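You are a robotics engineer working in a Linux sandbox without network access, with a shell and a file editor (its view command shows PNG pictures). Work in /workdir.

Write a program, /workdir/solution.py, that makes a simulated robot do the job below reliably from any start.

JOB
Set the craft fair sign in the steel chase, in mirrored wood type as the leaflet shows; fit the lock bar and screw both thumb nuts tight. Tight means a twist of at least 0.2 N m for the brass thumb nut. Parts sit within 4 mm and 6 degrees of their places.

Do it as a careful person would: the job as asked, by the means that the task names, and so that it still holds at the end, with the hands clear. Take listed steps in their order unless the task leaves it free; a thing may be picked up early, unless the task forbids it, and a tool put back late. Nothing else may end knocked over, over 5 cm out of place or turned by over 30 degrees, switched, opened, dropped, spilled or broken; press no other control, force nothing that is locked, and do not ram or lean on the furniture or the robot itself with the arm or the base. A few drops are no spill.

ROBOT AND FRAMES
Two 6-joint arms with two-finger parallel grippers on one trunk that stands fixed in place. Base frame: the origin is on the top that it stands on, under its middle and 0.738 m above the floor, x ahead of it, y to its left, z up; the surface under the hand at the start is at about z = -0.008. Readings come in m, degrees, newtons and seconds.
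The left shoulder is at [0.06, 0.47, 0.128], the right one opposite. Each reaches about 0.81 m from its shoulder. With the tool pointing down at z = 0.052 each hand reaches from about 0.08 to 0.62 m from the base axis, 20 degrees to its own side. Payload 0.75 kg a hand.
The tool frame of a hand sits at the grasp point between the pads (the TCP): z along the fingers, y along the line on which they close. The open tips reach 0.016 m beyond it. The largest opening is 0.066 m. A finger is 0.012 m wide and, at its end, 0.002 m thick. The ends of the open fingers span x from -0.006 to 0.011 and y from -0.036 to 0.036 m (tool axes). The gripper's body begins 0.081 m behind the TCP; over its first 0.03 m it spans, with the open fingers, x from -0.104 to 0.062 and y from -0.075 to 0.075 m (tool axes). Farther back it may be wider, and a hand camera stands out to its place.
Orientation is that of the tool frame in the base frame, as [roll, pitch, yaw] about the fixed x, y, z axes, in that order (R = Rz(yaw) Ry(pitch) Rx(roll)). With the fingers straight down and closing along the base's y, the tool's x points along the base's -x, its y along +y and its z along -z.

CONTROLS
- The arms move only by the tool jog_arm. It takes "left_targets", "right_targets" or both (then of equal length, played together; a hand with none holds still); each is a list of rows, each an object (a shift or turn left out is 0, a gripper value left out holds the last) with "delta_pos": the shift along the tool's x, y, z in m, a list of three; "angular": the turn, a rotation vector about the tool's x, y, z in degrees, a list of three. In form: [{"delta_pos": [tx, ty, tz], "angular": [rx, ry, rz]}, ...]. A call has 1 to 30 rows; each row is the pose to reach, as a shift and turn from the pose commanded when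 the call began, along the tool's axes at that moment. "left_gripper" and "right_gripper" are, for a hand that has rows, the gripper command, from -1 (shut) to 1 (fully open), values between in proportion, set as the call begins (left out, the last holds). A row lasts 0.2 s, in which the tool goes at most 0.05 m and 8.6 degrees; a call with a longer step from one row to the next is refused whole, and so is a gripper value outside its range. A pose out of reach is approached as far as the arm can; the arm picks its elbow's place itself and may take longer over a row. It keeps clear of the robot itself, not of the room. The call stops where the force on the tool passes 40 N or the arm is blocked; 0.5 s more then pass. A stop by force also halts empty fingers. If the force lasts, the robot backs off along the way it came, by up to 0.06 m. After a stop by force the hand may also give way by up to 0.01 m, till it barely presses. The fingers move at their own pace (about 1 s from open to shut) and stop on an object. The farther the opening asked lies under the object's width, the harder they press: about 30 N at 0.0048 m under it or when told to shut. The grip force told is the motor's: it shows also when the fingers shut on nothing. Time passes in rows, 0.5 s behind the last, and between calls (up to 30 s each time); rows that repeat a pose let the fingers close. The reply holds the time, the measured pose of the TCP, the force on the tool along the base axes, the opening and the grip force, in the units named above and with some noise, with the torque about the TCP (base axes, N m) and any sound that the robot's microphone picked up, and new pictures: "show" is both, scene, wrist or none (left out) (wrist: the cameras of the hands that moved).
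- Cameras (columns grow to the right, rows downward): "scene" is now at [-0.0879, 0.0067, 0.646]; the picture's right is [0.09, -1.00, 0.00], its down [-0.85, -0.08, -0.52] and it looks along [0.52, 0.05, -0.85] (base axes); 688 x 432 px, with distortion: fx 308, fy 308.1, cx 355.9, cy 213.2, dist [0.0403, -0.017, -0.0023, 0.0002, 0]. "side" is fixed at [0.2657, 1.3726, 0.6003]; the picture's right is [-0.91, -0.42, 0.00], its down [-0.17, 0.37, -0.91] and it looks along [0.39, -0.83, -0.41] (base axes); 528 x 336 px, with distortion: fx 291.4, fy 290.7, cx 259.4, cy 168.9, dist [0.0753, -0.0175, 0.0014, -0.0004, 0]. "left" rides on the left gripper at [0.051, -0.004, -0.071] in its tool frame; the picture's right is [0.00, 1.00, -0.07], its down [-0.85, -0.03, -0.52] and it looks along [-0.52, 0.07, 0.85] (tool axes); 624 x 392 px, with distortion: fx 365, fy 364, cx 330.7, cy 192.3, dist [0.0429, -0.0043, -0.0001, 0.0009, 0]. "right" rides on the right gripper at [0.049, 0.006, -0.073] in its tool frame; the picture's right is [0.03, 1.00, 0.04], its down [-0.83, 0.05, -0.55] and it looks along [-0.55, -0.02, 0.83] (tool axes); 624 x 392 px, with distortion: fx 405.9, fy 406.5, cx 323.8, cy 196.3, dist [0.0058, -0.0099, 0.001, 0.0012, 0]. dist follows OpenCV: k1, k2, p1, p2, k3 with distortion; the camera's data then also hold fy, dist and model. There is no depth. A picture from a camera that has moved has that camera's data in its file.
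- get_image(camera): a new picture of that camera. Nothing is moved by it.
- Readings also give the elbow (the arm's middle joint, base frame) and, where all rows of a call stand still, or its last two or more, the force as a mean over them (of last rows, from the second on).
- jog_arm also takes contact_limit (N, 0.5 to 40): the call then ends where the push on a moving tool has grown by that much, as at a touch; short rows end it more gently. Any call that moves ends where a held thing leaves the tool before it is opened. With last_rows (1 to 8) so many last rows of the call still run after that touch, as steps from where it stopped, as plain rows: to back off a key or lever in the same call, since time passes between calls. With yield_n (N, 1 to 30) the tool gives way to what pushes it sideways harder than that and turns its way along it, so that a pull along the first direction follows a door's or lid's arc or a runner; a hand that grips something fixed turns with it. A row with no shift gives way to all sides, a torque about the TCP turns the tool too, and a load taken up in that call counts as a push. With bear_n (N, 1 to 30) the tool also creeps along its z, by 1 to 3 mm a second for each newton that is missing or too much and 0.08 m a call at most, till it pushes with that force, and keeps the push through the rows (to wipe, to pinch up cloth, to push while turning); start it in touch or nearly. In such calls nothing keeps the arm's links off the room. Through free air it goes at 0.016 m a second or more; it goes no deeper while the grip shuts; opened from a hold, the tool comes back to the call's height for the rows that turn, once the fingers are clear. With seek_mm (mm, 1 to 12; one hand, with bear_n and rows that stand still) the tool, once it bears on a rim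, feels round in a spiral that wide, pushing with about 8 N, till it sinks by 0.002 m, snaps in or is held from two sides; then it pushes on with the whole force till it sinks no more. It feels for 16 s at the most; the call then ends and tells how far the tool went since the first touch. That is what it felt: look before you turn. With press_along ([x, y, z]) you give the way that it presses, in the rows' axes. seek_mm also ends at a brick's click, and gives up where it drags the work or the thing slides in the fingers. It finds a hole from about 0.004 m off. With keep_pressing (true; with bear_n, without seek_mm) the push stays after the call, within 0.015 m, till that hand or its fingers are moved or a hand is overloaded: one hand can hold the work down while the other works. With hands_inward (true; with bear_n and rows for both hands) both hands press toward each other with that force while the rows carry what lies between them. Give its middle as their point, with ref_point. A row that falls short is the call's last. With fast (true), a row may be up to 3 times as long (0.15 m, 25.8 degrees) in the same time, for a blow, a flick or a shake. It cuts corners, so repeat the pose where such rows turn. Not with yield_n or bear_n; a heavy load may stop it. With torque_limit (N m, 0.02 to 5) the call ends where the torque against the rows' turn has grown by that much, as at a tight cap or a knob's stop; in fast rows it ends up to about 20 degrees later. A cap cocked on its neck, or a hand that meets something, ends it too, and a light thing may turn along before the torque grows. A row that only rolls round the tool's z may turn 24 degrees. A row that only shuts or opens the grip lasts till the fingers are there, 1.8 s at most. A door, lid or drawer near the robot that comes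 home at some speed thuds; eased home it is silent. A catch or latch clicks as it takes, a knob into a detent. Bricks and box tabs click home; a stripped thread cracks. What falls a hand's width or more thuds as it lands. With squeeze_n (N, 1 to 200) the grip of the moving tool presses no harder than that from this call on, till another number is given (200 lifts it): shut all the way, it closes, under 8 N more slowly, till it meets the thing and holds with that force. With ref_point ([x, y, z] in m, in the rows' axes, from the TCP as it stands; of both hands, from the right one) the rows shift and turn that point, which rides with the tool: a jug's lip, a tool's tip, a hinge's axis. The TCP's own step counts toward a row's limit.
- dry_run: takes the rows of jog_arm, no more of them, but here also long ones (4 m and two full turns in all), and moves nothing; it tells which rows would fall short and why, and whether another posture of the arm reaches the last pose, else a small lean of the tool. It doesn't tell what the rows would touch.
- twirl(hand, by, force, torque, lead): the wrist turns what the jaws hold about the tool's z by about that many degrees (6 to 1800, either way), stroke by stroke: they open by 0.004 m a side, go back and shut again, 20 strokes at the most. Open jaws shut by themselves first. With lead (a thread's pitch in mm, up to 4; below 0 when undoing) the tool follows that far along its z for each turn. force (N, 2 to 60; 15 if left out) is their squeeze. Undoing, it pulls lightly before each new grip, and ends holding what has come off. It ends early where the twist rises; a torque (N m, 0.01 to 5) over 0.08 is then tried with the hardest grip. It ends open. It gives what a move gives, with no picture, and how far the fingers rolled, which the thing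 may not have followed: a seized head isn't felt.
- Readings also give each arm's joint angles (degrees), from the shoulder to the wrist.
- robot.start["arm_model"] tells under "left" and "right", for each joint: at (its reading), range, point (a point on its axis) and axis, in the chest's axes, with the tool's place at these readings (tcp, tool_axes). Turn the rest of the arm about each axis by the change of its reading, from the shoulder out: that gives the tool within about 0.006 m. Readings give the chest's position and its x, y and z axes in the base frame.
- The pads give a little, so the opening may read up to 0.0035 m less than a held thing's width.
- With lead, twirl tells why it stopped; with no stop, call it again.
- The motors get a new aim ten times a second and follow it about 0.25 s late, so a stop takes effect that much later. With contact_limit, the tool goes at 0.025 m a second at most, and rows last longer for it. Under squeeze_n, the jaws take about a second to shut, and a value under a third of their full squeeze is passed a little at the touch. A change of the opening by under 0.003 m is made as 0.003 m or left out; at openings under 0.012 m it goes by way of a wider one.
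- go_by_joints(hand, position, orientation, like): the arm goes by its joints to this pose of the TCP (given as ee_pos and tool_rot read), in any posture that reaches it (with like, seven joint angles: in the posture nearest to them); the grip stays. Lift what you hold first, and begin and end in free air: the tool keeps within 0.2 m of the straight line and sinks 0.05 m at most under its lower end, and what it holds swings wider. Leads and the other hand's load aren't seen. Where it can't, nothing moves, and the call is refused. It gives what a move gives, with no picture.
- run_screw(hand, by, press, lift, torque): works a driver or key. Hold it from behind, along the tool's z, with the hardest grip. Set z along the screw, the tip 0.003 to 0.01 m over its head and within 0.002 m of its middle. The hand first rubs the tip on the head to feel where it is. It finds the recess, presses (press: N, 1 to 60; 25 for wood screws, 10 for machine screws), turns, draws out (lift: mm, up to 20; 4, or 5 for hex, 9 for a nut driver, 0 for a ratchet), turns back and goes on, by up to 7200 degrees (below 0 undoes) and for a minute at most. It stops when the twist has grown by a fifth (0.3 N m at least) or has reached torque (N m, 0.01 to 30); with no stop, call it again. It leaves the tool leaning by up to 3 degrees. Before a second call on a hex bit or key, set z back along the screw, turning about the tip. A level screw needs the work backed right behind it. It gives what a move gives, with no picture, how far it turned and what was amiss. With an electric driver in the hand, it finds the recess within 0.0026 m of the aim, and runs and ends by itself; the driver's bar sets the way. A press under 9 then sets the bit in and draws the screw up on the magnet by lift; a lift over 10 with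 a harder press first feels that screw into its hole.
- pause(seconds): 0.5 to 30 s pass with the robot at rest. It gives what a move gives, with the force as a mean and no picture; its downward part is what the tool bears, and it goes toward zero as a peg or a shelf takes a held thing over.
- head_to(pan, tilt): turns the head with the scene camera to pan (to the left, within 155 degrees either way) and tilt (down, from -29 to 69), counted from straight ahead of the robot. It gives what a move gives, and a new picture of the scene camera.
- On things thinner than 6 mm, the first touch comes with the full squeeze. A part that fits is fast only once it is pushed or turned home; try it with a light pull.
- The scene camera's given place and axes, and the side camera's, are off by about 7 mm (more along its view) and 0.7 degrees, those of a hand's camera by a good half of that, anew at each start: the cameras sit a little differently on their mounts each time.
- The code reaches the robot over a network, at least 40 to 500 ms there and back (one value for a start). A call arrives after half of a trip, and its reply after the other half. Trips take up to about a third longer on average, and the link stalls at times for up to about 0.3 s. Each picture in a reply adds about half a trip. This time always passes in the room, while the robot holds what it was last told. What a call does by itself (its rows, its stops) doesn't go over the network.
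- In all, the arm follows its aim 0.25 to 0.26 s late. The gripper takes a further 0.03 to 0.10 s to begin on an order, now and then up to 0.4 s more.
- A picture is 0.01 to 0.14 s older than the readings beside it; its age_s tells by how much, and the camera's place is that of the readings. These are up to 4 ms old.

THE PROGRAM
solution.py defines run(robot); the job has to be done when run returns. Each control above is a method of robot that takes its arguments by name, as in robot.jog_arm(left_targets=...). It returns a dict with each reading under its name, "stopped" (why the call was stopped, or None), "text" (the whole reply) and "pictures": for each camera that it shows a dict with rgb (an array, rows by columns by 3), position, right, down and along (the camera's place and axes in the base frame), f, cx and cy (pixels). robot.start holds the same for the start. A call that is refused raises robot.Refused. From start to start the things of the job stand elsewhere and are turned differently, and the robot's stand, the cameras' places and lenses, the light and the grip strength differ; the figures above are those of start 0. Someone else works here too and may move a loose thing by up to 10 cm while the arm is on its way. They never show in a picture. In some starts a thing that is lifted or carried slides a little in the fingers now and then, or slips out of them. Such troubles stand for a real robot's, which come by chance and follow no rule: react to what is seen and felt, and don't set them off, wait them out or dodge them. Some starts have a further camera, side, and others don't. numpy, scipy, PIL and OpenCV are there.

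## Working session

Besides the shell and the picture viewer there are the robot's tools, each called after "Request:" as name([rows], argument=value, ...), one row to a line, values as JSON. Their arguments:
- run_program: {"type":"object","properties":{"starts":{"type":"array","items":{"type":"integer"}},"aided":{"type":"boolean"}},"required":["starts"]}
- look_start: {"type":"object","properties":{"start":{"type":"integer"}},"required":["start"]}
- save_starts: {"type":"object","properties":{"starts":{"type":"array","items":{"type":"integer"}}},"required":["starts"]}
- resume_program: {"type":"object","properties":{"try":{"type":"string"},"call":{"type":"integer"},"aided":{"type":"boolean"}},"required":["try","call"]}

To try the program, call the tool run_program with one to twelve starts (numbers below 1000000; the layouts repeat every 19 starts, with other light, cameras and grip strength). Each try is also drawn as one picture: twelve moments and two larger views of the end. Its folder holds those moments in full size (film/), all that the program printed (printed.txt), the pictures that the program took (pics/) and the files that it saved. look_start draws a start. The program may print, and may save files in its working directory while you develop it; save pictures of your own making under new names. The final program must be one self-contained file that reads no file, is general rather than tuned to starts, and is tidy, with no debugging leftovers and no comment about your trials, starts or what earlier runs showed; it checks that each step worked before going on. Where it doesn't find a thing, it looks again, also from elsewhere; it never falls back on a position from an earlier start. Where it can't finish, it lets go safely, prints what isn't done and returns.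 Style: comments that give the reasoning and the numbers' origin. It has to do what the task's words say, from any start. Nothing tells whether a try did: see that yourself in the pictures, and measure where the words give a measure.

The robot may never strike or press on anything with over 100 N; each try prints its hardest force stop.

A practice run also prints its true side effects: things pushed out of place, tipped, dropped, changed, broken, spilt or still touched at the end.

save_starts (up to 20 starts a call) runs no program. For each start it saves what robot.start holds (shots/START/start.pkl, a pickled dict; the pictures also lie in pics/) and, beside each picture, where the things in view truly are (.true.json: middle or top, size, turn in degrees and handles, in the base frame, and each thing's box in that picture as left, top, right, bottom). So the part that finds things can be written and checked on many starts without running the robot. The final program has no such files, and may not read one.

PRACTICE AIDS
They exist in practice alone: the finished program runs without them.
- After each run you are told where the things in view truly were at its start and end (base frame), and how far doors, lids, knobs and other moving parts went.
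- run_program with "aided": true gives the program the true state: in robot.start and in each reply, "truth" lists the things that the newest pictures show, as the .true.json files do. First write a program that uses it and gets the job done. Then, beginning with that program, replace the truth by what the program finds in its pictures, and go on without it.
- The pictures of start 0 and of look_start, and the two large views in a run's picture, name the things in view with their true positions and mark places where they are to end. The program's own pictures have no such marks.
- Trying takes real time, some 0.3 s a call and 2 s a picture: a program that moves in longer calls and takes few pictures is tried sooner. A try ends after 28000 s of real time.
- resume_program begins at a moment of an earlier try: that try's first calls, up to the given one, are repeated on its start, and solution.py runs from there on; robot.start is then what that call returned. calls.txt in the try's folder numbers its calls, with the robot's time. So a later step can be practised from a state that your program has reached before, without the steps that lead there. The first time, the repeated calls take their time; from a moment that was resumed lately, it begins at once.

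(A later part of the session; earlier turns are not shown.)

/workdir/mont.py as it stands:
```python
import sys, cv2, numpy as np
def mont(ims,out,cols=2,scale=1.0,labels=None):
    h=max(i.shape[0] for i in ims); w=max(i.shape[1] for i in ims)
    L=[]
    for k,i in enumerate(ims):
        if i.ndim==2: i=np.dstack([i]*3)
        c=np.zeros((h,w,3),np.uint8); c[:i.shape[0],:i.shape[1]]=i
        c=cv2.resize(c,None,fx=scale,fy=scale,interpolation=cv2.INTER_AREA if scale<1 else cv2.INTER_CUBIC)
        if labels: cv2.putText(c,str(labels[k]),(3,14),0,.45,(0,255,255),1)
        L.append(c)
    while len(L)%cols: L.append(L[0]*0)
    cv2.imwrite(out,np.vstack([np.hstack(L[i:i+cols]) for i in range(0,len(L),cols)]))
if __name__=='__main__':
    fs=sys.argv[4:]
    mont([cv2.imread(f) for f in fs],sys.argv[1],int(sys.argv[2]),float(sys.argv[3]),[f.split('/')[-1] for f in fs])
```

Request:
run_program(starts=[1000,1001,1002,1003,1004,1005,1006,1007,1008,1009,1010,1011])

```text
start 1000: the program ran to its end; ended at 1628 s after 624 calls; force stops 0; side effects: none; picture: runs/034_start1000/film.png
truly, at the start (base frame, m): steel type chase middle [0.321, 0.028, 0.025], turned -93.0 degrees; letter r block middle [0.384, -0.285, 0.021], turned 125.0 degrees; letter i block middle [0.293, 0.392, 0.021], turned 136.0 degrees; letter a block middle [0.146, -0.143, 0.012], turned 59.0 degrees; letter f block middle [0.363, 0.422, 0.021], turned -171.0 degrees; flower block middle [0.324, -0.239, 0.021], turned 5.0 degrees; letter t block middle [0.195, 0.321, 0.021], turned 133.0 degrees; letter f block middle [0.236, -0.276, 0.021], turned -111.0 degrees; letter a block middle [0.157, 0.257, 0.009], turned -70.0 degrees; letter r block middle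 [0.215, -0.319, 0.021], turned 145.0 degrees; letter c block middle [0.3, 0.297, 0.021], turned 175.0 degrees; lock bar middle [0.232, 0.047, 0.015], turned 94.0 degrees; brass thumb nut middle [0.467, -0.058, 0.017], turned 144.0 degrees; brass thumb nut middle [0.452, 0.07, 0.017], turned 51.0 degrees; blue work board middle [0.353, 0.049, 0.004], turned -92.0 degrees; typesetting leaflet middle [0.648, 0.042, 0.13], turned -91.0 degrees
truly, at the end (base frame, m): steel type chase middle [0.321, 0.029, 0.025], turned -93.0 degrees; letter r block middle [0.33, 0.138, 0.03], turned -93.0 degrees; letter i block middle [0.329, 0.118, 0.03], turned 87.0 degrees; letter a block middle [0.322, -0.027, 0.03], turned -93.0 degrees; letter f block middle [0.327, 0.072, 0.03], turned -93.0 degrees; flower block middle [0.326, 0.046, 0.03], turned 87.0 degrees; letter t block middle [0.324, 0.02, 0.03], turned -93.0 degrees; letter f block middle [0.323, -0.002, 0.03], turned -93.0 degrees; letter a block middle [0.328, 0.097, 0.03], turned -93.0 degrees; letter r block middle [0.321, -0.054, 0.03], turned -93.0 degrees; letter c block middle [0.32, -0.081, 0.03], turned -93.0 degrees; lock bar middle [0.296, 0.03, 0.025], turned 87.0 degrees; brass thumb nut middle [0.289, -0.133, 0.038], turned 168.0 degrees; brass thumb nut middle [0.304, 0.192, 0.038], turned -85.0 degrees; purple t-shirt middle [0.308, -0.514, 0.03], its own corners (two of the hem, then the upper outer ends) [[0.22, -0.519, -0.001], [0.295, -0.508, -0.001], [0.351, -0.614, -0.001], [0.251, -0.437, -0.001]], the middle of its top edge [0.395, -0.542, 0.0], 21% lying open; blue work board middle [0.353, 0.05, 0.004], turned -92.0 degrees
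The sign is set, the lock bar is on and both thumb nuts are tight.

start 1001: the program ran to its end; ended at 1240 s after 475 calls; force stops 0; side effects: none; picture: runs/034_start1001/film.png
truly, at the start (base frame, m): steel type chase middle [0.286, 0.115, 0.025], turned -91.0 degrees; letter r block middle [0.383, -0.156, 0.02], turned -123.0 degrees; letter i block middle [0.267, 0.494, 0.02], turned 153.0 degrees; letter a block middle [0.181, -0.254, 0.02], turned -141.0 degrees; letter f block middle [0.423, 0.313, 0.02], turned -94.0 degrees; flower block middle [0.253, 0.341, 0.02], turned -70.0 degrees; letter t block middle [0.147, 0.293, 0.008], turned 146.0 degrees; letter f block middle [0.376, -0.21, 0.02], turned -107.0 degrees; letter a block middle [0.286, 0.433, 0.02], turned -139.0 degrees; letter r block middle [0.184, -0.154, 0.02], turned 130.0 degrees; letter c block middle [0.267, -0.108, 0.02], turned 123.0 degrees; lock bar middle [0.211, 0.094, 0.015], turned 91.0 degrees; brass thumb nut middle [0.378, 0.06, 0.017], turned 95.0 degrees; brass thumb nut middle [0.398, 0.145, 0.017], turned 84.0 degrees; blue work board middle [0.346, 0.095, 0.003], turned -90.0 degrees; typesetting leaflet middle [0.632, 0.098, 0.129], turned -90.0 degrees
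truly, at the end (base frame, m): steel type chase middle [0.286, 0.115, 0.025], turned -91.0 degrees; letter r block middle [0.292, 0.228, 0.03], turned -91.0 degrees; letter i block middle [0.292, 0.207, 0.03], turned 89.0 degrees; letter a block middle [0.29, 0.057, 0.03], turned -91.0 degrees; letter f block middle [0.291, 0.16, 0.03], turned -91.0 degrees; flower block middle [0.291, 0.133, 0.03], turned -91.0 degrees; letter t block middle [0.29, 0.105, 0.03], turned -91.0 degrees; letter f block middle [0.29, 0.083, 0.03], turned -91.0 degrees; letter a block middle [0.291, 0.186, 0.03], turned -91.0 degrees; letter r block middle [0.29, 0.029, 0.03], turned -91.0 degrees; letter c block middle [0.289, 0.001, 0.03], turned -90.0 degrees; lock bar middle [0.261, 0.116, 0.024], turned 89.0 degrees; brass thumb nut middle [0.378, 0.06, 0.017], turned 95.0 degrees; brass thumb nut middle [0.398, 0.145, 0.017], turned 84.0 degrees; purple t-shirt middle [0.322, -0.469, 0.029], its own corners (two of the hem, then the upper outer ends) [[0.235, -0.478, -0.002], [0.309, -0.464, -0.002], [0.369, -0.568, -0.002], [0.263, -0.395, -0.002]], the middle of its top edge [0.41, -0.495, -0.002], 21% lying open; blue work board middle [0.346, 0.095, 0.003], turned -90.0 degrees
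Not done: no hand can take the lock bar where it lies. 0 of 10 blocks are not set, the lock bar is not on, and 2 of 2 thumb nuts are not tight.

start 1002: the program ran to its end; ended at 1348 s after 575 calls; force stops 0; side effects: none; picture: runs/034_start1002/film.png
truly, at the start (base frame, m): steel type chase middle [0.32, 0.204, 0.026], turned -85.0 degrees; letter r block middle [0.177, 0.591, 0.021], turned -33.0 degrees; letter i block middle [0.257, 0.446, 0.021], turned -149.0 degrees; letter a block middle [0.41, -0.169, 0.021], turned -132.0 degrees; letter f block middle [0.289, 0.527, 0.021], turned -56.0 degrees; flower block middle [0.294, -0.201, 0.021], turned -111.0 degrees; letter t block middle [0.214, 0.525, 0.021], turned 28.0 degrees; letter f block middle [0.167, -0.198, 0.009], turned -15.0 degrees; letter a block middle [0.229, 0.58, 0.021], turned -12.0 degrees; letter r block middle [0.221, -0.181, 0.021], turned -21.0 degrees; letter c block middle [0.41, -0.018, 0.021], turned 38.0 degrees; lock bar middle [0.227, 0.192, 0.016], turned 88.0 degrees; brass thumb nut middle [0.431, 0.255, 0.018], turned -174.0 degrees; brass thumb nut middle [0.435, 0.077, 0.018], turned -172.0 degrees; purple t-shirt middle [0.34, -0.361, 0.03], its own corners (two of the hem, then the upper outer ends) [[0.253, -0.372, -0.001], [0.326, -0.356, -0.001], [0.389, -0.459, -0.001], [0.278, -0.288, -0.001]], the middle of its top edge [0.428, -0.384, 0.0], 21% lying open; blue work board middle [0.35, 0.203, 0.004], turned -88.0 degrees
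truly, at the end (base frame, m): steel type chase middle [0.32, 0.204, 0.026], turned -85.0 degrees; letter r block middle [0.315, 0.317, 0.031], turned -85.0 degrees; letter i block middle [0.317, 0.296, 0.031], turned -85.0 degrees; letter a block middle [0.328, 0.147, 0.031], turned -85.0 degrees; letter f block middle [0.32, 0.25, 0.031], turned -85.0 degrees; flower block middle [0.322, 0.223, 0.031], turned 95.0 degrees; letter t block middle [0.325, 0.195, 0.031], turned -85.0 degrees; letter f block middle [0.326, 0.173, 0.031], turned -85.0 degrees; letter a block middle [0.318, 0.275, 0.031], turned -85.0 degrees; letter r block middle [0.331, 0.119, 0.031], turned -85.0 degrees; letter c block middle [0.333, 0.091, 0.031], turned -85.0 degrees; lock bar middle [0.295, 0.202, 0.026], turned 95.0 degrees; brass thumb nut middle [0.281, 0.369, 0.039], turned 162.0 degrees; brass thumb nut middle [0.308, 0.034, 0.039], turned 49.0 degrees; purple t-shirt middle [0.34, -0.361, 0.03], its own corners (two of the hem, then the upper outer ends) [[0.253, -0.372, -0.001], [0.326, -0.356, -0.001], [0.389, -0.459, -0.001], [0.278, -0.288, -0.001]], the middle of its top edge [0.428, -0.384, 0.0], 21% lying open; blue work board middle [0.35, 0.203, 0.004], turned -88.0 degrees
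The sign is set, the lock bar is on and both thumb nuts are tight.

start 1003: the program ran to its end; ended at 1837 s after 704 calls; force stops 0; side effects: none; picture: runs/034_start1003/film.png
truly, at the start (base frame, m): steel type chase middle [0.327, 0.199, 0.026], turned -89.0 degrees; letter r block middle [0.178, -0.186, 0.01], turned 105.0 degrees; letter i block middle [0.183, 0.595, 0.016], turned -61.0 degrees; letter a block middle [0.274, 0.579, 0.022], turned -46.0 degrees; letter f block middle [0.331, 0.458, 0.022], turned 157.0 degrees; flower block middle [0.376, -0.034, 0.022], turned -146.0 degrees; letter t block middle [0.366, 0.59, 0.022], turned 95.0 degrees; letter f block middle [0.368, -0.204, 0.022], turned 24.0 degrees; letter a block middle [0.227, 0.516, 0.022], turned 9.0 degrees; letter r block middle [0.283, -0.256, 0.012], turned 39.0 degrees; letter c block middle [0.334, -0.136, 0.022], turned -86.0 degrees; lock bar middle [0.236, 0.198, 0.016], turned 92.0 degrees; brass thumb nut middle [0.509, 0.36, 0.018], turned 115.0 degrees; brass thumb nut middle [0.477, 0.235, 0.018], turned -116.0 degrees; purple t-shirt middle [0.352, -0.365, 0.031], its own corners (two of the hem, then the upper outer ends) [[0.265, -0.375, 0.0], [0.339, -0.36, 0.0], [0.4, -0.463, 0.0], [0.292, -0.291, 0.0]], the middle of its top edge [0.441, -0.389, 0.0], 21% lying open; blue work board middle [0.371, 0.2, 0.005], turned -89.0 degrees
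truly, at the end (base frame, m): steel type chase middle [0.327, 0.2, 0.026], turned -89.0 degrees; letter r block middle [0.329, 0.31, 0.031], turned -89.0 degrees; letter i block middle [0.33, 0.29, 0.031], turned 91.0 degrees; letter a block middle [0.331, 0.144, 0.031], turned -89.0 degrees; letter f block middle [0.33, 0.244, 0.031], turned -89.0 degrees; flower block middle [0.33, 0.218, 0.031], turned 91.0 degrees; letter t block middle [0.331, 0.191, 0.031], turned -89.0 degrees; letter f block middle [0.331, 0.169, 0.031], turned -89.0 degrees; letter a block middle [0.33, 0.269, 0.031], turned -89.0 degrees; letter r block middle [0.332, 0.116, 0.031], turned -89.0 degrees; letter c block middle [0.332, 0.091, 0.031], turned -89.0 degrees; lock bar middle [0.302, 0.2, 0.026], turned 91.0 degrees; brass thumb nut middle [0.3, 0.363, 0.039], turned -148.0 degrees; brass thumb nut middle [0.304, 0.035, 0.039], turned 160.0 degrees; purple t-shirt middle [0.352, -0.365, 0.031], its own corners (two of the hem, then the upper outer ends) [[0.265, -0.375, 0.0], [0.339, -0.36, 0.0], [0.4, -0.463, 0.0], [0.292, -0.291, 0.0]], the middle of its top edge [0.441, -0.389, 0.0], 21% lying open; blue work board middle [0.371, 0.2, 0.005], turned -89.0 degrees
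The sign is set, the lock bar is on and both thumb nuts are tight.

start 1004: the program ran to its end; ended at 1431 s after 585 calls; force stops 0; side effects: none; picture: runs/034_start1004/film.png
truly, at the start (base frame, m): steel type chase middle [0.322, 0.145, 0.027], turned -95.0 degrees; letter r block middle [0.285, 0.362, 0.023], turned 115.0 degrees; letter i block middle [0.22, 0.422, 0.023], turned -34.0 degrees; letter a block middle [0.272, -0.164, 0.023], turned 160.0 degrees; letter f block middle [0.435, 0.456, 0.023], turned 110.0 degrees; flower block middle [0.39, -0.131, 0.023], turned 72.0 degrees; letter t block middle [0.273, -0.237, 0.023], turned -118.0 degrees; letter f block middle [0.35, -0.248, 0.023], turned -121.0 degrees; letter a block middle [0.339, 0.532, 0.023], turned 38.0 degrees; letter r block middle [0.154, -0.065, 0.013], turned -133.0 degrees; letter c block middle [0.226, 0.512, 0.023], turned 147.0 degrees; lock bar middle [0.231, 0.136, 0.017], turned 85.0 degrees; brass thumb nut middle [0.427, 0.184, 0.019], turned 76.0 degrees; brass thumb nut middle [0.456, -0.023, 0.019], turned -151.0 degrees; blue work board middle [0.353, 0.144, 0.006], turned -92.0 degrees; typesetting leaflet middle [0.669, 0.167, 0.132], turned -94.0 degrees
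truly, at the end (base frame, m): steel type chase middle [0.322, 0.145, 0.027], turned -95.0 degrees; letter r block middle [0.335, 0.251, 0.032], turned -95.0 degrees; letter i block middle [0.333, 0.232, 0.032], turned 85.0 degrees; letter a block middle [0.322, 0.09, 0.032], turned -95.0 degrees; letter f block middle [0.33, 0.188, 0.032], turned -95.0 degrees; flower block middle [0.327, 0.162, 0.032], turned 85.0 degrees; letter t block middle [0.325, 0.136, 0.032], turned -95.0 degrees; letter f block middle [0.323, 0.115, 0.032], turned -95.0 degrees; letter a block middle [0.332, 0.212, 0.032], turned -95.0 degrees; letter r block middle [0.319, 0.063, 0.032], turned -95.0 degrees; letter c block middle [0.317, 0.037, 0.032], turned -95.0 degrees; lock bar middle [0.298, 0.147, 0.027], turned 85.0 degrees; brass thumb nut middle [0.312, 0.305, 0.04], turned 66.0 degrees; brass thumb nut middle [0.285, -0.012, 0.04], turned 10.0 degrees; purple t-shirt middle [0.31, -0.419, 0.032], its own corners (two of the hem, then the upper outer ends) [[0.222, -0.425, 0.001], [0.297, -0.413, 0.001], [0.353, -0.519, 0.001], [0.253, -0.342, 0.001]], the middle of its top edge [0.397, -0.447, 0.002], 21% lying open; blue work board middle [0.353, 0.144, 0.006], turned -92.0 degrees
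The sign is set, the lock bar is on and both thumb nuts are tight.

start 1005: the program ran to its end; ended at 1555 s after 592 calls; force stops 0; side effects: none; picture: runs/034_start1005/film.png
truly, at the start (base frame, m): steel type chase middle [0.354, 0.076, 0.019], turned -92.0 degrees; letter r block middle [0.233, 0.44, 0.014], turned 107.0 degrees; letter i block middle [0.355, 0.424, 0.014], turned 83.0 degrees; letter a block middle [0.265, -0.209, 0.014], turned 64.0 degrees; letter f block middle [0.321, 0.304, 0.014], turned -129.0 degrees; flower block middle [0.23, -0.279, 0.014], turned -22.0 degrees; letter t block middle [0.465, 0.304, 0.014], turned 58.0 degrees; letter f block middle [0.368, -0.336, 0.014], turned -108.0 degrees; letter a block middle [0.243, 0.37, 0.014], turned 105.0 degrees; letter r block middle [0.195, -0.139, 0.014], turned -40.0 degrees; letter c block middle [0.279, -0.306, 0.014], turned -80.0 degrees; lock bar middle [0.233, 0.077, 0.009], turned 90.0 degrees; brass thumb nut middle [0.483, -0.028, 0.011], turned -57.0 degrees; brass thumb nut middle [0.472, 0.257, 0.011], turned -162.0 degrees; blue work board middle [0.368, 0.074, -0.003], turned -91.0 degrees; typesetting leaflet middle [0.658, 0.138, 0.123], turned -91.0 degrees
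truly, at the end (base frame, m): steel type chase middle [0.354, 0.076, 0.019], turned -92.0 degrees; letter r block middle [0.364, 0.19, 0.024], turned -92.0 degrees; letter i block middle [0.363, 0.169, 0.024], turned 88.0 degrees; letter a block middle [0.356, 0.017, 0.024], turned -92.0 degrees; letter f block middle [0.361, 0.122, 0.024], turned -92.0 degrees; flower block middle [0.36, 0.094, 0.024], turned -92.0 degrees; letter t block middle [0.358, 0.066, 0.024], turned -92.0 degrees; letter f block middle [0.357, 0.043, 0.024], turned -92.0 degrees; letter a block middle [0.362, 0.148, 0.024], turned -92.0 degrees; letter r block middle [0.355, -0.011, 0.024], turned -92.0 degrees; letter c block middle [0.354, -0.038, 0.024], turned -92.0 degrees; lock bar middle [0.329, 0.077, 0.019], turned 87.0 degrees; brass thumb nut middle [0.321, -0.094, 0.032], turned 30.0 degrees; brass thumb nut middle [0.336, 0.247, 0.032], turned 81.0 degrees; purple t-shirt middle [0.329, -0.489, 0.023], its own corners (two of the hem, then the upper outer ends) [[0.242, -0.496, -0.008], [0.316, -0.484, -0.008], [0.374, -0.589, -0.008], [0.272, -0.413, -0.008]], the middle of its top edge [0.417, -0.517, -0.008], 21% lying open; blue work board middle [0.368, 0.074, -0.003], turned -91.0 degrees
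The sign is set, the lock bar is on and both thumb nuts are tight.

start 1006: the program ran to its end; ended at 1349 s after 542 calls; force stops 0; side effects: none; picture: runs/034_start1006/film.png
truly, at the start (base frame, m): steel type chase middle [0.32, 0.082, 0.024], turned -87.0 degrees; letter r block middle [0.369, -0.314, 0.019], turned -24.0 degrees; letter i block middle [0.214, 0.395, 0.019], turned 88.0 degrees; letter a block middle [0.28, -0.23, 0.019], turned 118.0 degrees; letter f block middle [0.404, 0.4, 0.019], turned 51.0 degrees; flower block middle [0.452, -0.254, 0.019], turned 79.0 degrees; letter t block middle [0.313, -0.153, 0.019], turned -154.0 degrees; letter f block middle [0.291, 0.3, 0.019], turned 75.0 degrees; letter a block middle [0.381, -0.153, 0.019], turned -101.0 degrees; letter r block middle [0.228, 0.3, 0.019], turned -66.0 degrees; letter c block middle [0.287, 0.353, 0.019], turned 108.0 degrees; lock bar middle [0.234, 0.067, 0.013], turned 96.0 degrees; brass thumb nut middle [0.386, 0.312, 0.015], turned -55.0 degrees; brass thumb nut middle [0.405, 0.163, 0.015], turned 107.0 degrees; blue work board middle [0.364, 0.084, 0.001], turned -87.0 degrees; typesetting leaflet middle [0.678, 0.103, 0.128], turned -88.0 degrees
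truly, at the end (base frame, m): steel type chase middle [0.32, 0.082, 0.024], turned -87.0 degrees; letter r block middle [0.328, -0.004, 0.029], turned -87.0 degrees; letter i block middle [0.32, 0.177, 0.029], turned -87.0 degrees; letter a block middle [0.326, 0.024, 0.029], turned -87.0 degrees; letter f block middle [0.325, 0.05, 0.029], turned -87.0 degrees; flower block middle [0.323, 0.102, 0.029], turned 93.0 degrees; letter t block middle [0.324, 0.073, 0.029], turned -87.0 degrees; letter f block middle [0.322, 0.129, 0.029], turned -87.0 degrees; letter a block middle [0.321, 0.155, 0.029], turned -87.0 degrees; letter r block middle [0.319, 0.198, 0.029], turned -87.0 degrees; letter c block middle [0.329, -0.033, 0.029], turned -87.0 degrees; lock bar middle [0.294, 0.082, 0.023], turned 93.0 degrees; brass thumb nut middle [0.287, 0.253, 0.037], turned 164.0 degrees; brass thumb nut middle [0.302, -0.09, 0.037], turned -110.0 degrees; purple t-shirt middle [0.372, -0.485, 0.028], its own corners (two of the hem, then the upper outer ends) [[0.285, -0.499, -0.003], [0.359, -0.481, -0.003], [0.424, -0.582, -0.004], [0.309, -0.414, -0.004]], the middle of its top edge [0.461, -0.506, -0.003], 21% lying open; blue work board middle [0.364, 0.084, 0.001], turned -87.0 degrees
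The sign is set, the lock bar is on and both thumb nuts are tight.

start 1007: the program ran to its end; ended at 2984 s after 968 calls; force stops 0; side effects: none; picture: runs/034_start1007/film.png
truly, at the start (base frame, m): steel type chase middle [0.293, 0.107, 0.019], turned -95.0 degrees; letter r block middle [0.242, -0.282, 0.014], turned -111.0 degrees; letter i block middle [0.227, 0.447, 0.014], turned 150.0 degrees; letter a block middle [0.252, 0.325, 0.014], turned 113.0 degrees; letter f block middle [0.289, 0.483, 0.014], turned -124.0 degrees; flower block middle [0.127, -0.255, 0.002], turned -179.0 degrees; letter t block middle [0.463, 0.319, 0.014], turned -149.0 degrees; letter f block middle [0.302, -0.243, 0.014], turned 4.0 degrees; letter a block middle [0.29, -0.303, 0.014], turned 163.0 degrees; letter r block middle [0.157, -0.16, 0.014], turned 175.0 degrees; letter c block middle [0.285, 0.404, 0.014], turned 121.0 degrees; lock bar middle [0.205, 0.084, 0.009], turned 88.0 degrees; brass thumb nut middle [0.452, 0.265, 0.011], turned -48.0 degrees; brass thumb nut middle [0.44, -0.063, 0.011], turned 66.0 degrees; blue work board middle [0.339, 0.077, -0.002], turned -93.0 degrees; typesetting leaflet middle [0.652, 0.093, 0.124], turned -93.0 degrees
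truly, at the end (base frame, m): steel type chase middle [0.293, 0.106, 0.019], turned -95.0 degrees; letter r block middle [0.289, 0.023, 0.024], turned -96.0 degrees; letter i block middle [0.305, 0.194, 0.024], turned -95.0 degrees; letter a block middle [0.302, 0.174, 0.024], turned -95.0 degrees; letter f block middle [0.3, 0.15, 0.024], turned -95.0 degrees; flower block middle [0.298, 0.124, 0.024], turned -95.0 degrees; letter t block middle [0.295, 0.097, 0.024], turned -95.0 degrees; letter f block middle [0.293, 0.076, 0.024], turned -95.0 degrees; letter a block middle [0.291, 0.051, 0.024], turned -96.0 degrees; letter r block middle [0.307, 0.214, 0.024], turned -95.0 degrees; letter c block middle [0.286, -0.003, 0.024], turned -95.0 degrees; lock bar middle [0.268, 0.109, 0.018], turned 85.0 degrees; brass thumb nut middle [0.284, 0.269, 0.032], turned -93.0 degrees; brass thumb nut middle [0.253, -0.052, 0.032], turned -82.0 degrees; purple t-shirt middle [0.282, -0.485, 0.024], its own corners (two of the hem, then the upper outer ends) [[0.194, -0.489, -0.007], [0.269, -0.479, -0.007], [0.323, -0.587, -0.007], [0.227, -0.407, -0.007]], the middle of its top edge [0.368, -0.516, -0.007], 21% lying open; blue work board middle [0.339, 0.077, -0.002], turned -93.0 degrees
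The sign is set, the lock bar is on and both thumb nuts are tight.

start 1008: the program ran to its end; ended at 1316 s after 536 calls; force stops 0; side effects: none; picture: runs/034_start1008/film.png
truly, at the start (base frame, m): steel type chase middle [0.307, 0.083, 0.018], turned -91.0 degrees; letter r block middle [0.375, -0.123, 0.014], turned -23.0 degrees; letter i block middle [0.199, 0.376, 0.014], turned 68.0 degrees; letter a block middle [0.196, -0.189, 0.014], turned 30.0 degrees; letter f block middle [0.353, 0.392, 0.014], turned 100.0 degrees; flower block middle [0.422, -0.247, 0.014], turned -135.0 degrees; letter t block middle [0.318, 0.327, 0.014], turned 100.0 degrees; letter f block middle [0.366, -0.201, 0.014], turned 6.0 degrees; letter a block middle [0.127, 0.273, 0.002], turned -29.0 degrees; letter r block middle [0.299, 0.371, 0.014], turned 75.0 degrees; letter c block middle [0.297, -0.323, 0.014], turned -74.0 degrees; lock bar middle [0.21, 0.091, 0.008], turned 92.0 degrees; brass thumb nut middle [0.46, 0.127, 0.01], turned 13.0 degrees; brass thumb nut middle [0.387, 0.131, 0.01], turned 48.0 degrees; purple t-shirt middle [0.318, -0.481, 0.023], its own corners (two of the hem, then the upper outer ends) [[0.23, -0.489, -0.008], [0.305, -0.476, -0.008], [0.363, -0.581, -0.008], [0.26, -0.406, -0.008]], the middle of its top edge [0.405, -0.508, -0.007], 21% lying open; blue work board middle [0.351, 0.082, -0.003], turned -91.0 degrees
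truly, at the end (base frame, m): steel type chase middle [0.307, 0.083, 0.018], turned -91.0 degrees; letter r block middle [0.31, 0.003, 0.023], turned -91.0 degrees; letter a block middle [0.31, 0.029, 0.023], turned -91.0 degrees; letter f block middle [0.311, 0.126, 0.023], turned -91.0 degrees; flower block middle [0.311, 0.101, 0.023], turned -91.0 degrees; letter t block middle [0.31, 0.075, 0.023], turned -91.0 degrees; letter f block middle [0.31, 0.053, 0.023], turned -91.0 degrees; letter a block middle [0.312, 0.15, 0.023], turned -91.0 degrees; letter r block middle [0.312, 0.19, 0.023], turned -91.0 degrees; letter c block middle [0.309, -0.022, 0.023], turned -91.0 degrees; lock bar middle [0.283, 0.084, 0.018], turned 89.0 degrees; brass thumb nut middle [0.281, -0.075, 0.031], turned -110.0 degrees; purple t-shirt middle [0.318, -0.481, 0.023], its own corners (two of the hem, then the upper outer ends) [[0.23, -0.489, -0.008], [0.305, -0.476, -0.008], [0.363, -0.581, -0.008], [0.26, -0.406, -0.008]], the middle of its top edge [0.405, -0.508, -0.007], 21% lying open; blue work board middle [0.351, 0.083, -0.003], turned -91.0 degrees
The sign is set, the lock bar is on and both thumb nuts are tight.

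start 1009: the program ran to its end; ended at 1464 s after 554 calls; force stops 0; side effects: none; picture: runs/034_start1009/film.png
truly, at the start (base frame, m): steel type chase middle [0.316, 0.048, 0.027], turned -86.0 degrees; letter r block middle [0.223, 0.291, 0.022], turned -33.0 degrees; letter i block middle [0.175, 0.337, 0.017], turned -91.0 degrees; letter a block middle [0.276, -0.209, 0.022], turned -179.0 degrees; letter f block middle [0.275, 0.284, 0.022], turned 58.0 degrees; flower block middle [0.303, -0.314, 0.022], turned 146.0 degrees; letter t block middle [0.354, 0.435, 0.022], turned 56.0 degrees; letter f block middle [0.41, -0.268, 0.022], turned -6.0 degrees; letter a block middle [0.392, -0.207, 0.022], turned 164.0 degrees; letter r block middle [0.166, -0.031, 0.01], turned 174.0 degrees; letter c block middle [0.275, 0.408, 0.022], turned -108.0 degrees; lock bar middle [0.22, 0.055, 0.017], turned -91.0 degrees; brass thumb nut middle [0.43, -0.002, 0.019], turned 78.0 degrees; brass thumb nut middle [0.443, 0.034, 0.019], turned -40.0 degrees; blue work board middle [0.355, 0.062, 0.005], turned -90.0 degrees; typesetting leaflet middle [0.667, 0.029, 0.132], turned -90.0 degrees
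truly, at the end (base frame, m): steel type chase middle [0.316, 0.048, 0.027], turned -86.0 degrees; letter r block middle [0.313, 0.159, 0.032], turned -86.0 degrees; letter i block middle [0.314, 0.139, 0.032], turned 94.0 degrees; letter a block middle [0.315, 0.118, 0.032], turned -86.0 degrees; letter f block middle [0.317, 0.093, 0.032], turned -86.0 degrees; flower block middle [0.319, 0.067, 0.032], turned -86.0 degrees; letter t block middle [0.321, 0.04, 0.032], turned -86.0 degrees; letter f block middle [0.322, 0.018, 0.032], turned -86.0 degrees; letter a block middle [0.324, -0.007, 0.032], turned -86.0 degrees; letter r block middle [0.326, -0.035, 0.032], turned -86.0 degrees; letter c block middle [0.328, -0.061, 0.032], turned -86.0 degrees; lock bar middle [0.291, 0.047, 0.027], turned -86.0 degrees; brass thumb nut middle [0.303, -0.117, 0.04], turned 39.0 degrees; brass thumb nut middle [0.28, 0.21, 0.04], turned 20.0 degrees; purple t-shirt middle [0.343, -0.482, 0.032], its own corners (two of the hem, then the upper outer ends) [[0.256, -0.492, 0.001], [0.33, -0.477, 0.001], [0.391, -0.58, 0.0], [0.283, -0.408, 0.0]], the middle of its top edge [0.431, -0.506, 0.001], 21% lying open; blue work board middle [0.356, 0.062, 0.005], turned -90.0 degrees
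The sign is set, the lock bar is on and both thumb nuts are tight.

start 1010: the program ran to its end; ended at 1443 s after 586 calls; force stops 0; side effects: none; picture: runs/034_start1010/film.png
truly, at the start (base frame, m): steel type chase middle [0.295, 0.097, 0.026], turned -90.0 degrees; letter r block middle [0.205, 0.397, 0.021], turned 74.0 degrees; letter i block middle [0.223, 0.443, 0.021], turned -157.0 degrees; letter a block middle [0.331, -0.151, 0.021], turned -171.0 degrees; letter f block middle [0.455, 0.318, 0.021], turned -165.0 degrees; flower block middle [0.332, -0.33, 0.021], turned -66.0 degrees; letter t block middle [0.271, -0.299, 0.021], turned 109.0 degrees; letter f block middle [0.193, 0.299, 0.021], turned -128.0 degrees; letter a block middle [0.318, 0.496, 0.021], turned -80.0 degrees; letter r block middle [0.268, -0.176, 0.021], turned -91.0 degrees; letter c block middle [0.318, -0.254, 0.021], turned 1.0 degrees; lock bar middle [0.2, 0.038, 0.016], turned 90.0 degrees; brass thumb nut middle [0.456, 0.171, 0.018], turned -130.0 degrees; brass thumb nut middle [0.476, 0.007, 0.018], turned 148.0 degrees; blue work board middle [0.339, 0.096, 0.004], turned -90.0 degrees; typesetting leaflet middle [0.652, 0.115, 0.131], turned -93.0 degrees
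truly, at the end (base frame, m): steel type chase middle [0.295, 0.096, 0.026], turned -91.0 degrees; letter r block middle [0.3, 0.206, 0.031], turned -91.0 degrees; letter i block middle [0.3, 0.186, 0.031], turned -91.0 degrees; letter a block middle [0.299, 0.041, 0.031], turned -91.0 degrees; letter f block middle [0.299, 0.066, 0.031], turned -91.0 degrees; flower block middle [0.299, 0.114, 0.031], turned 89.0 degrees; letter t block middle [0.299, 0.087, 0.031], turned -91.0 degrees; letter f block middle [0.3, 0.141, 0.031], turned -91.0 degrees; letter a block middle [0.3, 0.165, 0.031], turned -91.0 degrees; letter r block middle [0.298, 0.013, 0.031], turned -91.0 degrees; letter c block middle [0.298, -0.012, 0.031], turned -91.0 degrees; lock bar middle [0.271, 0.096, 0.025], turned 89.0 degrees; brass thumb nut middle [0.272, 0.26, 0.039], turned -161.0 degrees; brass thumb nut middle [0.269, -0.067, 0.039], turned -30.0 degrees; purple t-shirt middle [0.308, -0.468, 0.031], its own corners (two of the hem, then the upper outer ends) [[0.221, -0.476, 0.0], [0.295, -0.462, 0.0], [0.354, -0.567, -0.001], [0.25, -0.392, -0.001]], the middle of its top edge [0.396, -0.494, 0.0], 21% lying open; blue work board middle [0.339, 0.096, 0.004], turned -91.0 degrees
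The sign is set, the lock bar is on and both thumb nuts are tight.

start 1011: the program ran to its end; ended at 1297 s after 535 calls; force stops 0; side effects: none; picture: runs/034_start1011/film.png
truly, at the start (base frame, m): steel type chase middle [0.317, 0.069, 0.018], turned -91.0 degrees; letter r block middle [0.304, 0.354, 0.014], turned -48.0 degrees; letter i block middle [0.23, 0.475, 0.014], turned -144.0 degrees; letter a block middle [0.302, -0.167, 0.014], turned -71.0 degrees; letter f block middle [0.397, 0.376, 0.014], turned -174.0 degrees; flower block middle [0.399, -0.156, 0.014], turned -19.0 degrees; letter t block middle [0.236, 0.283, 0.014], turned -80.0 degrees; letter f block middle [0.28, -0.258, 0.014], turned 0.0 degrees; letter a block middle [0.297, 0.47, 0.014], turned -75.0 degrees; letter r block middle [0.377, -0.255, 0.014], turned 78.0 degrees; letter c block middle [0.325, -0.322, 0.014], turned 92.0 degrees; lock bar middle [0.218, -0.019, 0.008], turned -91.0 degrees; brass thumb nut middle [0.501, 0.189, 0.01], turned 70.0 degrees; brass thumb nut middle [0.46, 0.021, 0.01], turned 100.0 degrees; blue work board middle [0.361, 0.068, -0.003], turned -91.0 degrees; typesetting leaflet middle [0.66, 0.023, 0.123], turned -92.0 degrees
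truly, at the end (base frame, m): steel type chase middle [0.317, 0.069, 0.018], turned -91.0 degrees; letter r block middle [0.323, 0.179, 0.023], turned -91.0 degrees; letter i block middle [0.322, 0.159, 0.023], turned -91.0 degrees; letter a block middle [0.322, 0.138, 0.023], turned -91.0 degrees; letter f block middle [0.322, 0.114, 0.023], turned -91.0 degrees; flower block middle [0.321, 0.088, 0.023], turned -91.0 degrees; letter t block middle [0.321, 0.06, 0.023], turned -91.0 degrees; letter f block middle [0.32, 0.039, 0.023], turned -91.0 degrees; letter a block middle [0.32, 0.014, 0.023], turned -91.0 degrees; letter r block middle [0.319, -0.014, 0.023], turned -91.0 degrees; letter c block middle [0.319, -0.039, 0.023], turned -91.0 degrees; lock bar middle [0.292, 0.07, 0.018], turned -91.0 degrees; brass thumb nut middle [0.295, 0.233, 0.031], turned 80.0 degrees; brass thumb nut middle [0.289, -0.093, 0.031], turned -15.0 degrees; purple t-shirt middle [0.324, -0.496, 0.023], its own corners (two of the hem, then the upper outer ends) [[0.237, -0.502, -0.008], [0.311, -0.49, -0.008], [0.369, -0.595, -0.008], [0.266, -0.419, -0.008]], the middle of its top edge [0.411, -0.523, -0.008], 21% lying open; blue work board middle [0.361, 0.068, -0.003], turned -91.0 degrees
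The sign is set, the lock bar is on and both thumb nuts are tight.
```

View /workdir/runs/034_start1008/film.png

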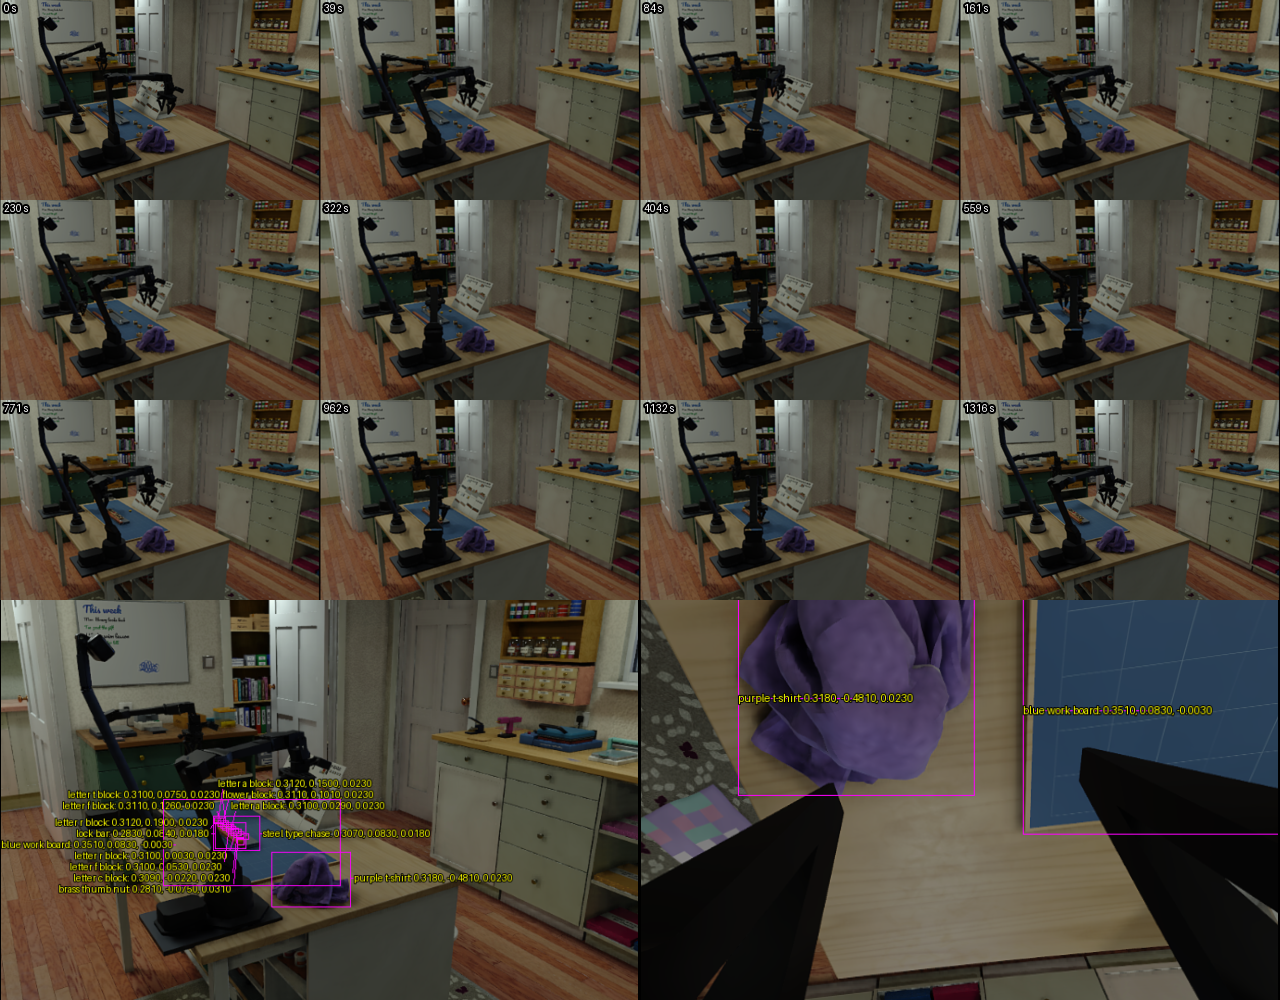

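```bash
cd /workdir; cp solution.py /tmp/sol_034.py; ls runs/034_start1001; ls runs/034_start1001/pics | wc -l; ls runs/034_start1001/pics | tail -5; sed -n '300,420p' runs/034_start1001/calls.txt | cut -c1-110 | grep -n -i "left.*right" | head -30; head -5 runs/034_start1001/calls.txt | cut -c1-200; cat dev/lib.py
```

```text
calls.txt
film
film.png
pics
printed.txt
solution.py
322
523_left.png
525_left.json
525_left.png
527_left.json
527_left.png
1 1.3 s go_by_joints
2 2.9 s go_by_joints
3 3.6 s jog_arm
4 4.5 s jog_arm
5 7.3 s jog_arm
import glob,pickle,time,sys,os
sys.path.insert(0,'/workdir')
for _f in sorted(glob.glob('/workdir/src/*.py')): exec(compile(open(_f).read(),_f,'exec'))
from mont import mont
from lay import things
np.set_printoptions(precision=2,suppress=True,linewidth=200)
SIDES={'left':1,'right':-1}
def rpose(r,h): return frame(Rotation.from_euler('xyz',r[h+'_tool_rot'],degrees=True).as_matrix(),1000*np.array(r[h+'_ee_pos']))
def truth_board(s):
    for k in (s%19,s%19+19,s%19+38):
        b=[t for t in things(k) if 'board' in t['name']]
        if b: b=b[0];return shift(*np.array([*b['centre'][:2],b['foot_top_z'][1]])*1000)@turn(Z,b['yaw']+90)
def oldviews(run,tags=('survey',)):
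    st,log=pickle.load(open(f'/workdir/runs/{run}/log.pkl','rb')); out=[];L={}
    for h in SIDES:
        V=[]
        for l in log:
            if l['h']==h and l['r'].get('pictures') and h in l['r']['pictures'] and l['tag'] in set(tags)|{'survey'}:
                v=View(l['r']['pictures'][h],rpose(l['r'],h),1000*l['r'][h+'_width']);v.tag=l['tag'];v.h=h;v.truth=l['r'].get('truth',[]);V.append(v)
        L[h]=Locator(Linkage(SIDES[h])); assert L[h].calibrate([v for v in V if v.tag=='survey'])
        for v in V:
            if v.tag!='survey': v.ok=L[h].locate(v)
        out+=V
    return out,L
def sixfmt(d): return np.round(np.r_[d[:3],d[3:6]/DEGREE],2)
def draw(v,P=(),k=1,gain=1.3,col=(0,0,255),im=None):
    if im is None: im=cv2.resize(np.clip(v.rgb*gain,0,255).astype(np.uint8)[...,::-1],None,fx=k,fy=k,interpolation=cv2.INTER_CUBIC)
    if len(P):
        for u in (v.project(np.array(P,float))+.5)*k:
            if 0<=u[0]<im.shape[1] and 0<=u[1]<im.shape[0]: im[int(u[1]),int(u[0])]=col
    return im
def crop(v,im,P,r,k=1):
    u=v.project(np.array(P,float))*k; return cv2.getRectSubPix(im,(2*r,2*r),(int(u[0])+.5,int(u[1])+.5))
OLD=[('005_start0',0),('005_start2',2),('005_start5',5),('008_start6',6),('008_start7',7),('008_start10',10),('008_start12',12),('008_start15',15),('008_start16',16)]
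def yawof(p): return np.degrees(np.arctan2(p.pose[1,0],p.pose[0,0]))
def cached(run):
    f=f'/workdir/v/views_{run}.pkl'
    if not os.path.exists(f):
        V,L=oldviews(run,('tilted','oblique','close'))
        for v in V: v.__dict__.pop('tint',None)
        pickle.dump((V,L),open(f,'wb'))
    return pickle.load(open(f,'rb'))
def tparts(s,T=None):
    I=inverse(truth_board(s)); b=np.degrees(np.arctan2(I[1,0],I[0,0]))
    return [(t['name'],carry(I,np.array(t['centre'])*1000),t['yaw']+b,t['tilt']) for t in (T or things(s)) if 'yaw' in t]
def six(d): return sixfmt(d)
def note(*a):
    if NOTES: print(*('%.2f'%x if isinstance(x,float) else x for x in a))
NOTES=True
def records(run):
    out=[];f=open(glob.glob(f'/workdir/runs/{run}/rec.pkl')[0],'rb')
    while True:
        try: out.append(pickle.load(f))
        except (EOFError,pickle.UnpicklingError): return out
def decode(r): return {**r,'pictures':{k:{**p,'rgb':cv2.imdecode(p['rgb'],1)} for k,p in r['pictures'].items()}}
class Halt(BaseException): pass
class Replay:
    class Refused(Exception): pass
    def __init__(s,R,stop): s.R=R;s.n=0;s.stop=stop;s.start=decode(R[0][2])
    def __getattr__(s,name):
        def f(**kw):
            s.n+=1
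            if s.n>s.stop or s.n>=len(s.R): raise Halt
            n,k,r=s.R[s.n]
            if n!=name or set(k)!=set(kw): print('diverged at',s.n);raise Halt
            if isinstance(r,str): raise s.Refused(r)
            return decode(r)
        return f
_src=open('/workdir/dev/rec.py').read();exec(_src[_src.index('def restore'):_src.index('run=recorded(run)')])
def replay(run):
    """at(n): the view of picture call n with the program's state before it (.shop, .bench)."""
    d=glob.glob(f'/workdir/runs/{run}')[0];R=records(run)
    def snap(n): return next((r['snap'] for _,_,r in R[n:] if isinstance(r,dict) and r['snap'] and r['snap'][0]),None) or pickle.load(open(d+'/last.pkl','rb'))
    def shop_at(n,k=None):
        shop=Shop(Replay(R,0));shop.rig.reply=R[n][2];restore(shop,snap(k or n));return shop
    def at(n,h=None):
        r=decode(R[n][2]);h=h or list(r['pictures'])[0];i=h=='right';v=View(r['pictures'][h],rpose(r,h),1000*r[h+'_width'])
        v.shop=shop_at(n);v.bench=v.shop.bench;v.arm=v.shop.arms[i];v.ok=v.arm.locator.locate(v);v.tool=v.arm.pose;v.h=h;v.n=n;v.truth=r.get('truth',[]);return v
    at.calls=[n for n,(_,_,r) in enumerate(R) if n and isinstance(r,dict) and r['pictures']];at.R=R;at.shop=shop_at;at.snap=snap
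    return at
```

```bash
cd /workdir && ls runs/034_start1008/pics/*.png | tail -6; ls runs/034_start1001/pics/*.png | xargs -n1 basename | tr '\n' ' '; cat mont.py | head -20; cat runs/034_start1001/pics/527_left.json
```

```text
runs/034_start1008/pics/539_right.png
runs/034_start1008/pics/554_right.png
runs/034_start1008/pics/572_right.png
runs/034_start1008/pics/585_right.png
runs/034_start1008/pics/587_right.png
runs/034_start1008/pics/589_right.png
000_left.png 000_right.png 000_scene.png 000_side.png 003_left.png 004_right.png 007_left.png 009_left.png 012_left.png 015_left.png 019_left.png 022_left.png 024_left.png 027_left.png 029_left.png 033_left.png 037_left.png 040_left.png 044_right.png 047_right.png 050_right.png 052_right.png 055_right.png 057_right.png 060_right.png 067_right.png 072_right.png 076_left.png 083_left.png 091_left.png 093_left.png 100_left.png 107_left.png 109_left.png 117_left.png 120_left.png 127_left.png 134_left.png 137_left.png 144_left.png 150_left.png 153_left.png 159_left.png 168_left.png 171_left.png 177_left.png 186_left.png 190_right.png 196_right.png 203_right.png 205_right.png 214_right.png 222_right.png 224_right.png 234_right.png 240_right.png 243_right.png 251_right.png 258_right.png 261_right.png 265_left.png 267_left.png 269_left.png 275_left.png 276_right.png 282_left.png 283_right.png 285_left.png 286_right.png 294_left.png 295_right.png 299_left.png 300_right.png 306_left.png 307_right.png 314_left.png 315_right.png 324_left.png 327_left.png 329_left.png 331_left.png 333_left.png 335_left.png 337_left.png 339_left.png 341_left.png 344_left.png 347_left.png 349_left.png 351_left.png 353_left.png 356_left.png 358_left.png 362_left.png 365_right.png 367_right.png 369_right.png 371_right.png 373_right.png 375_right.png 378_right.png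 380_right.png 382_right.png 384_right.png 386_right.png 388_right.png 390_right.png 392_right.png 394_right.png 396_right.png 398_right.png 400_right.png 402_right.png 405_right.png 407_right.png 409_right.png 411_right.png 413_right.png 417_right.png 420_right.png 422_right.png 424_right.png 427_right.png 429_right.png 431_right.png 433_right.png 435_right.png 439_right.png 441_right.png 443_right.png 446_right.png 450_left.png 454_left.png 457_right.png 461_left.png 466_right.png 469_right.png 472_left.png 475_right.png 478_left.png 480_left.png 483_left.png 485_left.png 487_left.png 489_left.png 492_left.png 494_left.png 496_left.png 498_left.png 501_left.png 503_left.png 506_left.png 510_right.png 512_right.png 514_right.png 516_right.png 518_right.png 520_right.png 523_left.png 525_left.png 527_left.png import sys, cv2, numpy as np
def mont(ims,out,cols=2,scale=1.0,labels=None):
    h=max(i.shape[0] for i in ims); w=max(i.shape[1] for i in ims)
    L=[]
    for k,i in enumerate(ims):
        if i.ndim==2: i=np.dstack([i]*3)
        c=np.zeros((h,w,3),np.uint8); c[:i.shape[0],:i.shape[1]]=i
        c=cv2.resize(c,None,fx=scale,fy=scale,interpolation=cv2.INTER_AREA if scale<1 else cv2.INTER_CUBIC)
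        if labels: cv2.putText(c,str(labels[k]),(3,14),0,.45,(0,255,255),1)
        L.append(c)
    while len(L)%cols: L.append(L[0]*0)
    cv2.imwrite(out,np.vstack([np.hstack(L[i:i+cols]) for i in range(0,len(L),cols)]))
if __name__=='__main__':
    fs=sys.argv[4:]
    mont([cv2.imread(f) for f in fs],sys.argv[1],int(sys.argv[2]),float(sys.argv[3]),[f.split('/')[-1] for f in fs])
{"position": [0.2738, 0.0171, 0.222], "right": [-0.0393, 0.9977, 0.0548], "down": [0.949, 0.0202, 0.3148], "along": [0.313, 0.0644, -0.9476], "f": 374.0, "cx": 330.7, "cy": 201.2, "fy": 374.4, "dist": [0.0316, -0.0035, -0.0032, -0.0, 0], "model": "radial", "age_s": 0.029}
```

```bash
cd /workdir && P=runs/034_start1001/pics; python3 mont.py v/m.png 3 0.8 $P/314_left.png $P/324_left.png $P/327_left.png $P/331_left.png $P/333_left.png runs/034_start1008/pics/585_right.png
```

```text
(no output)
```

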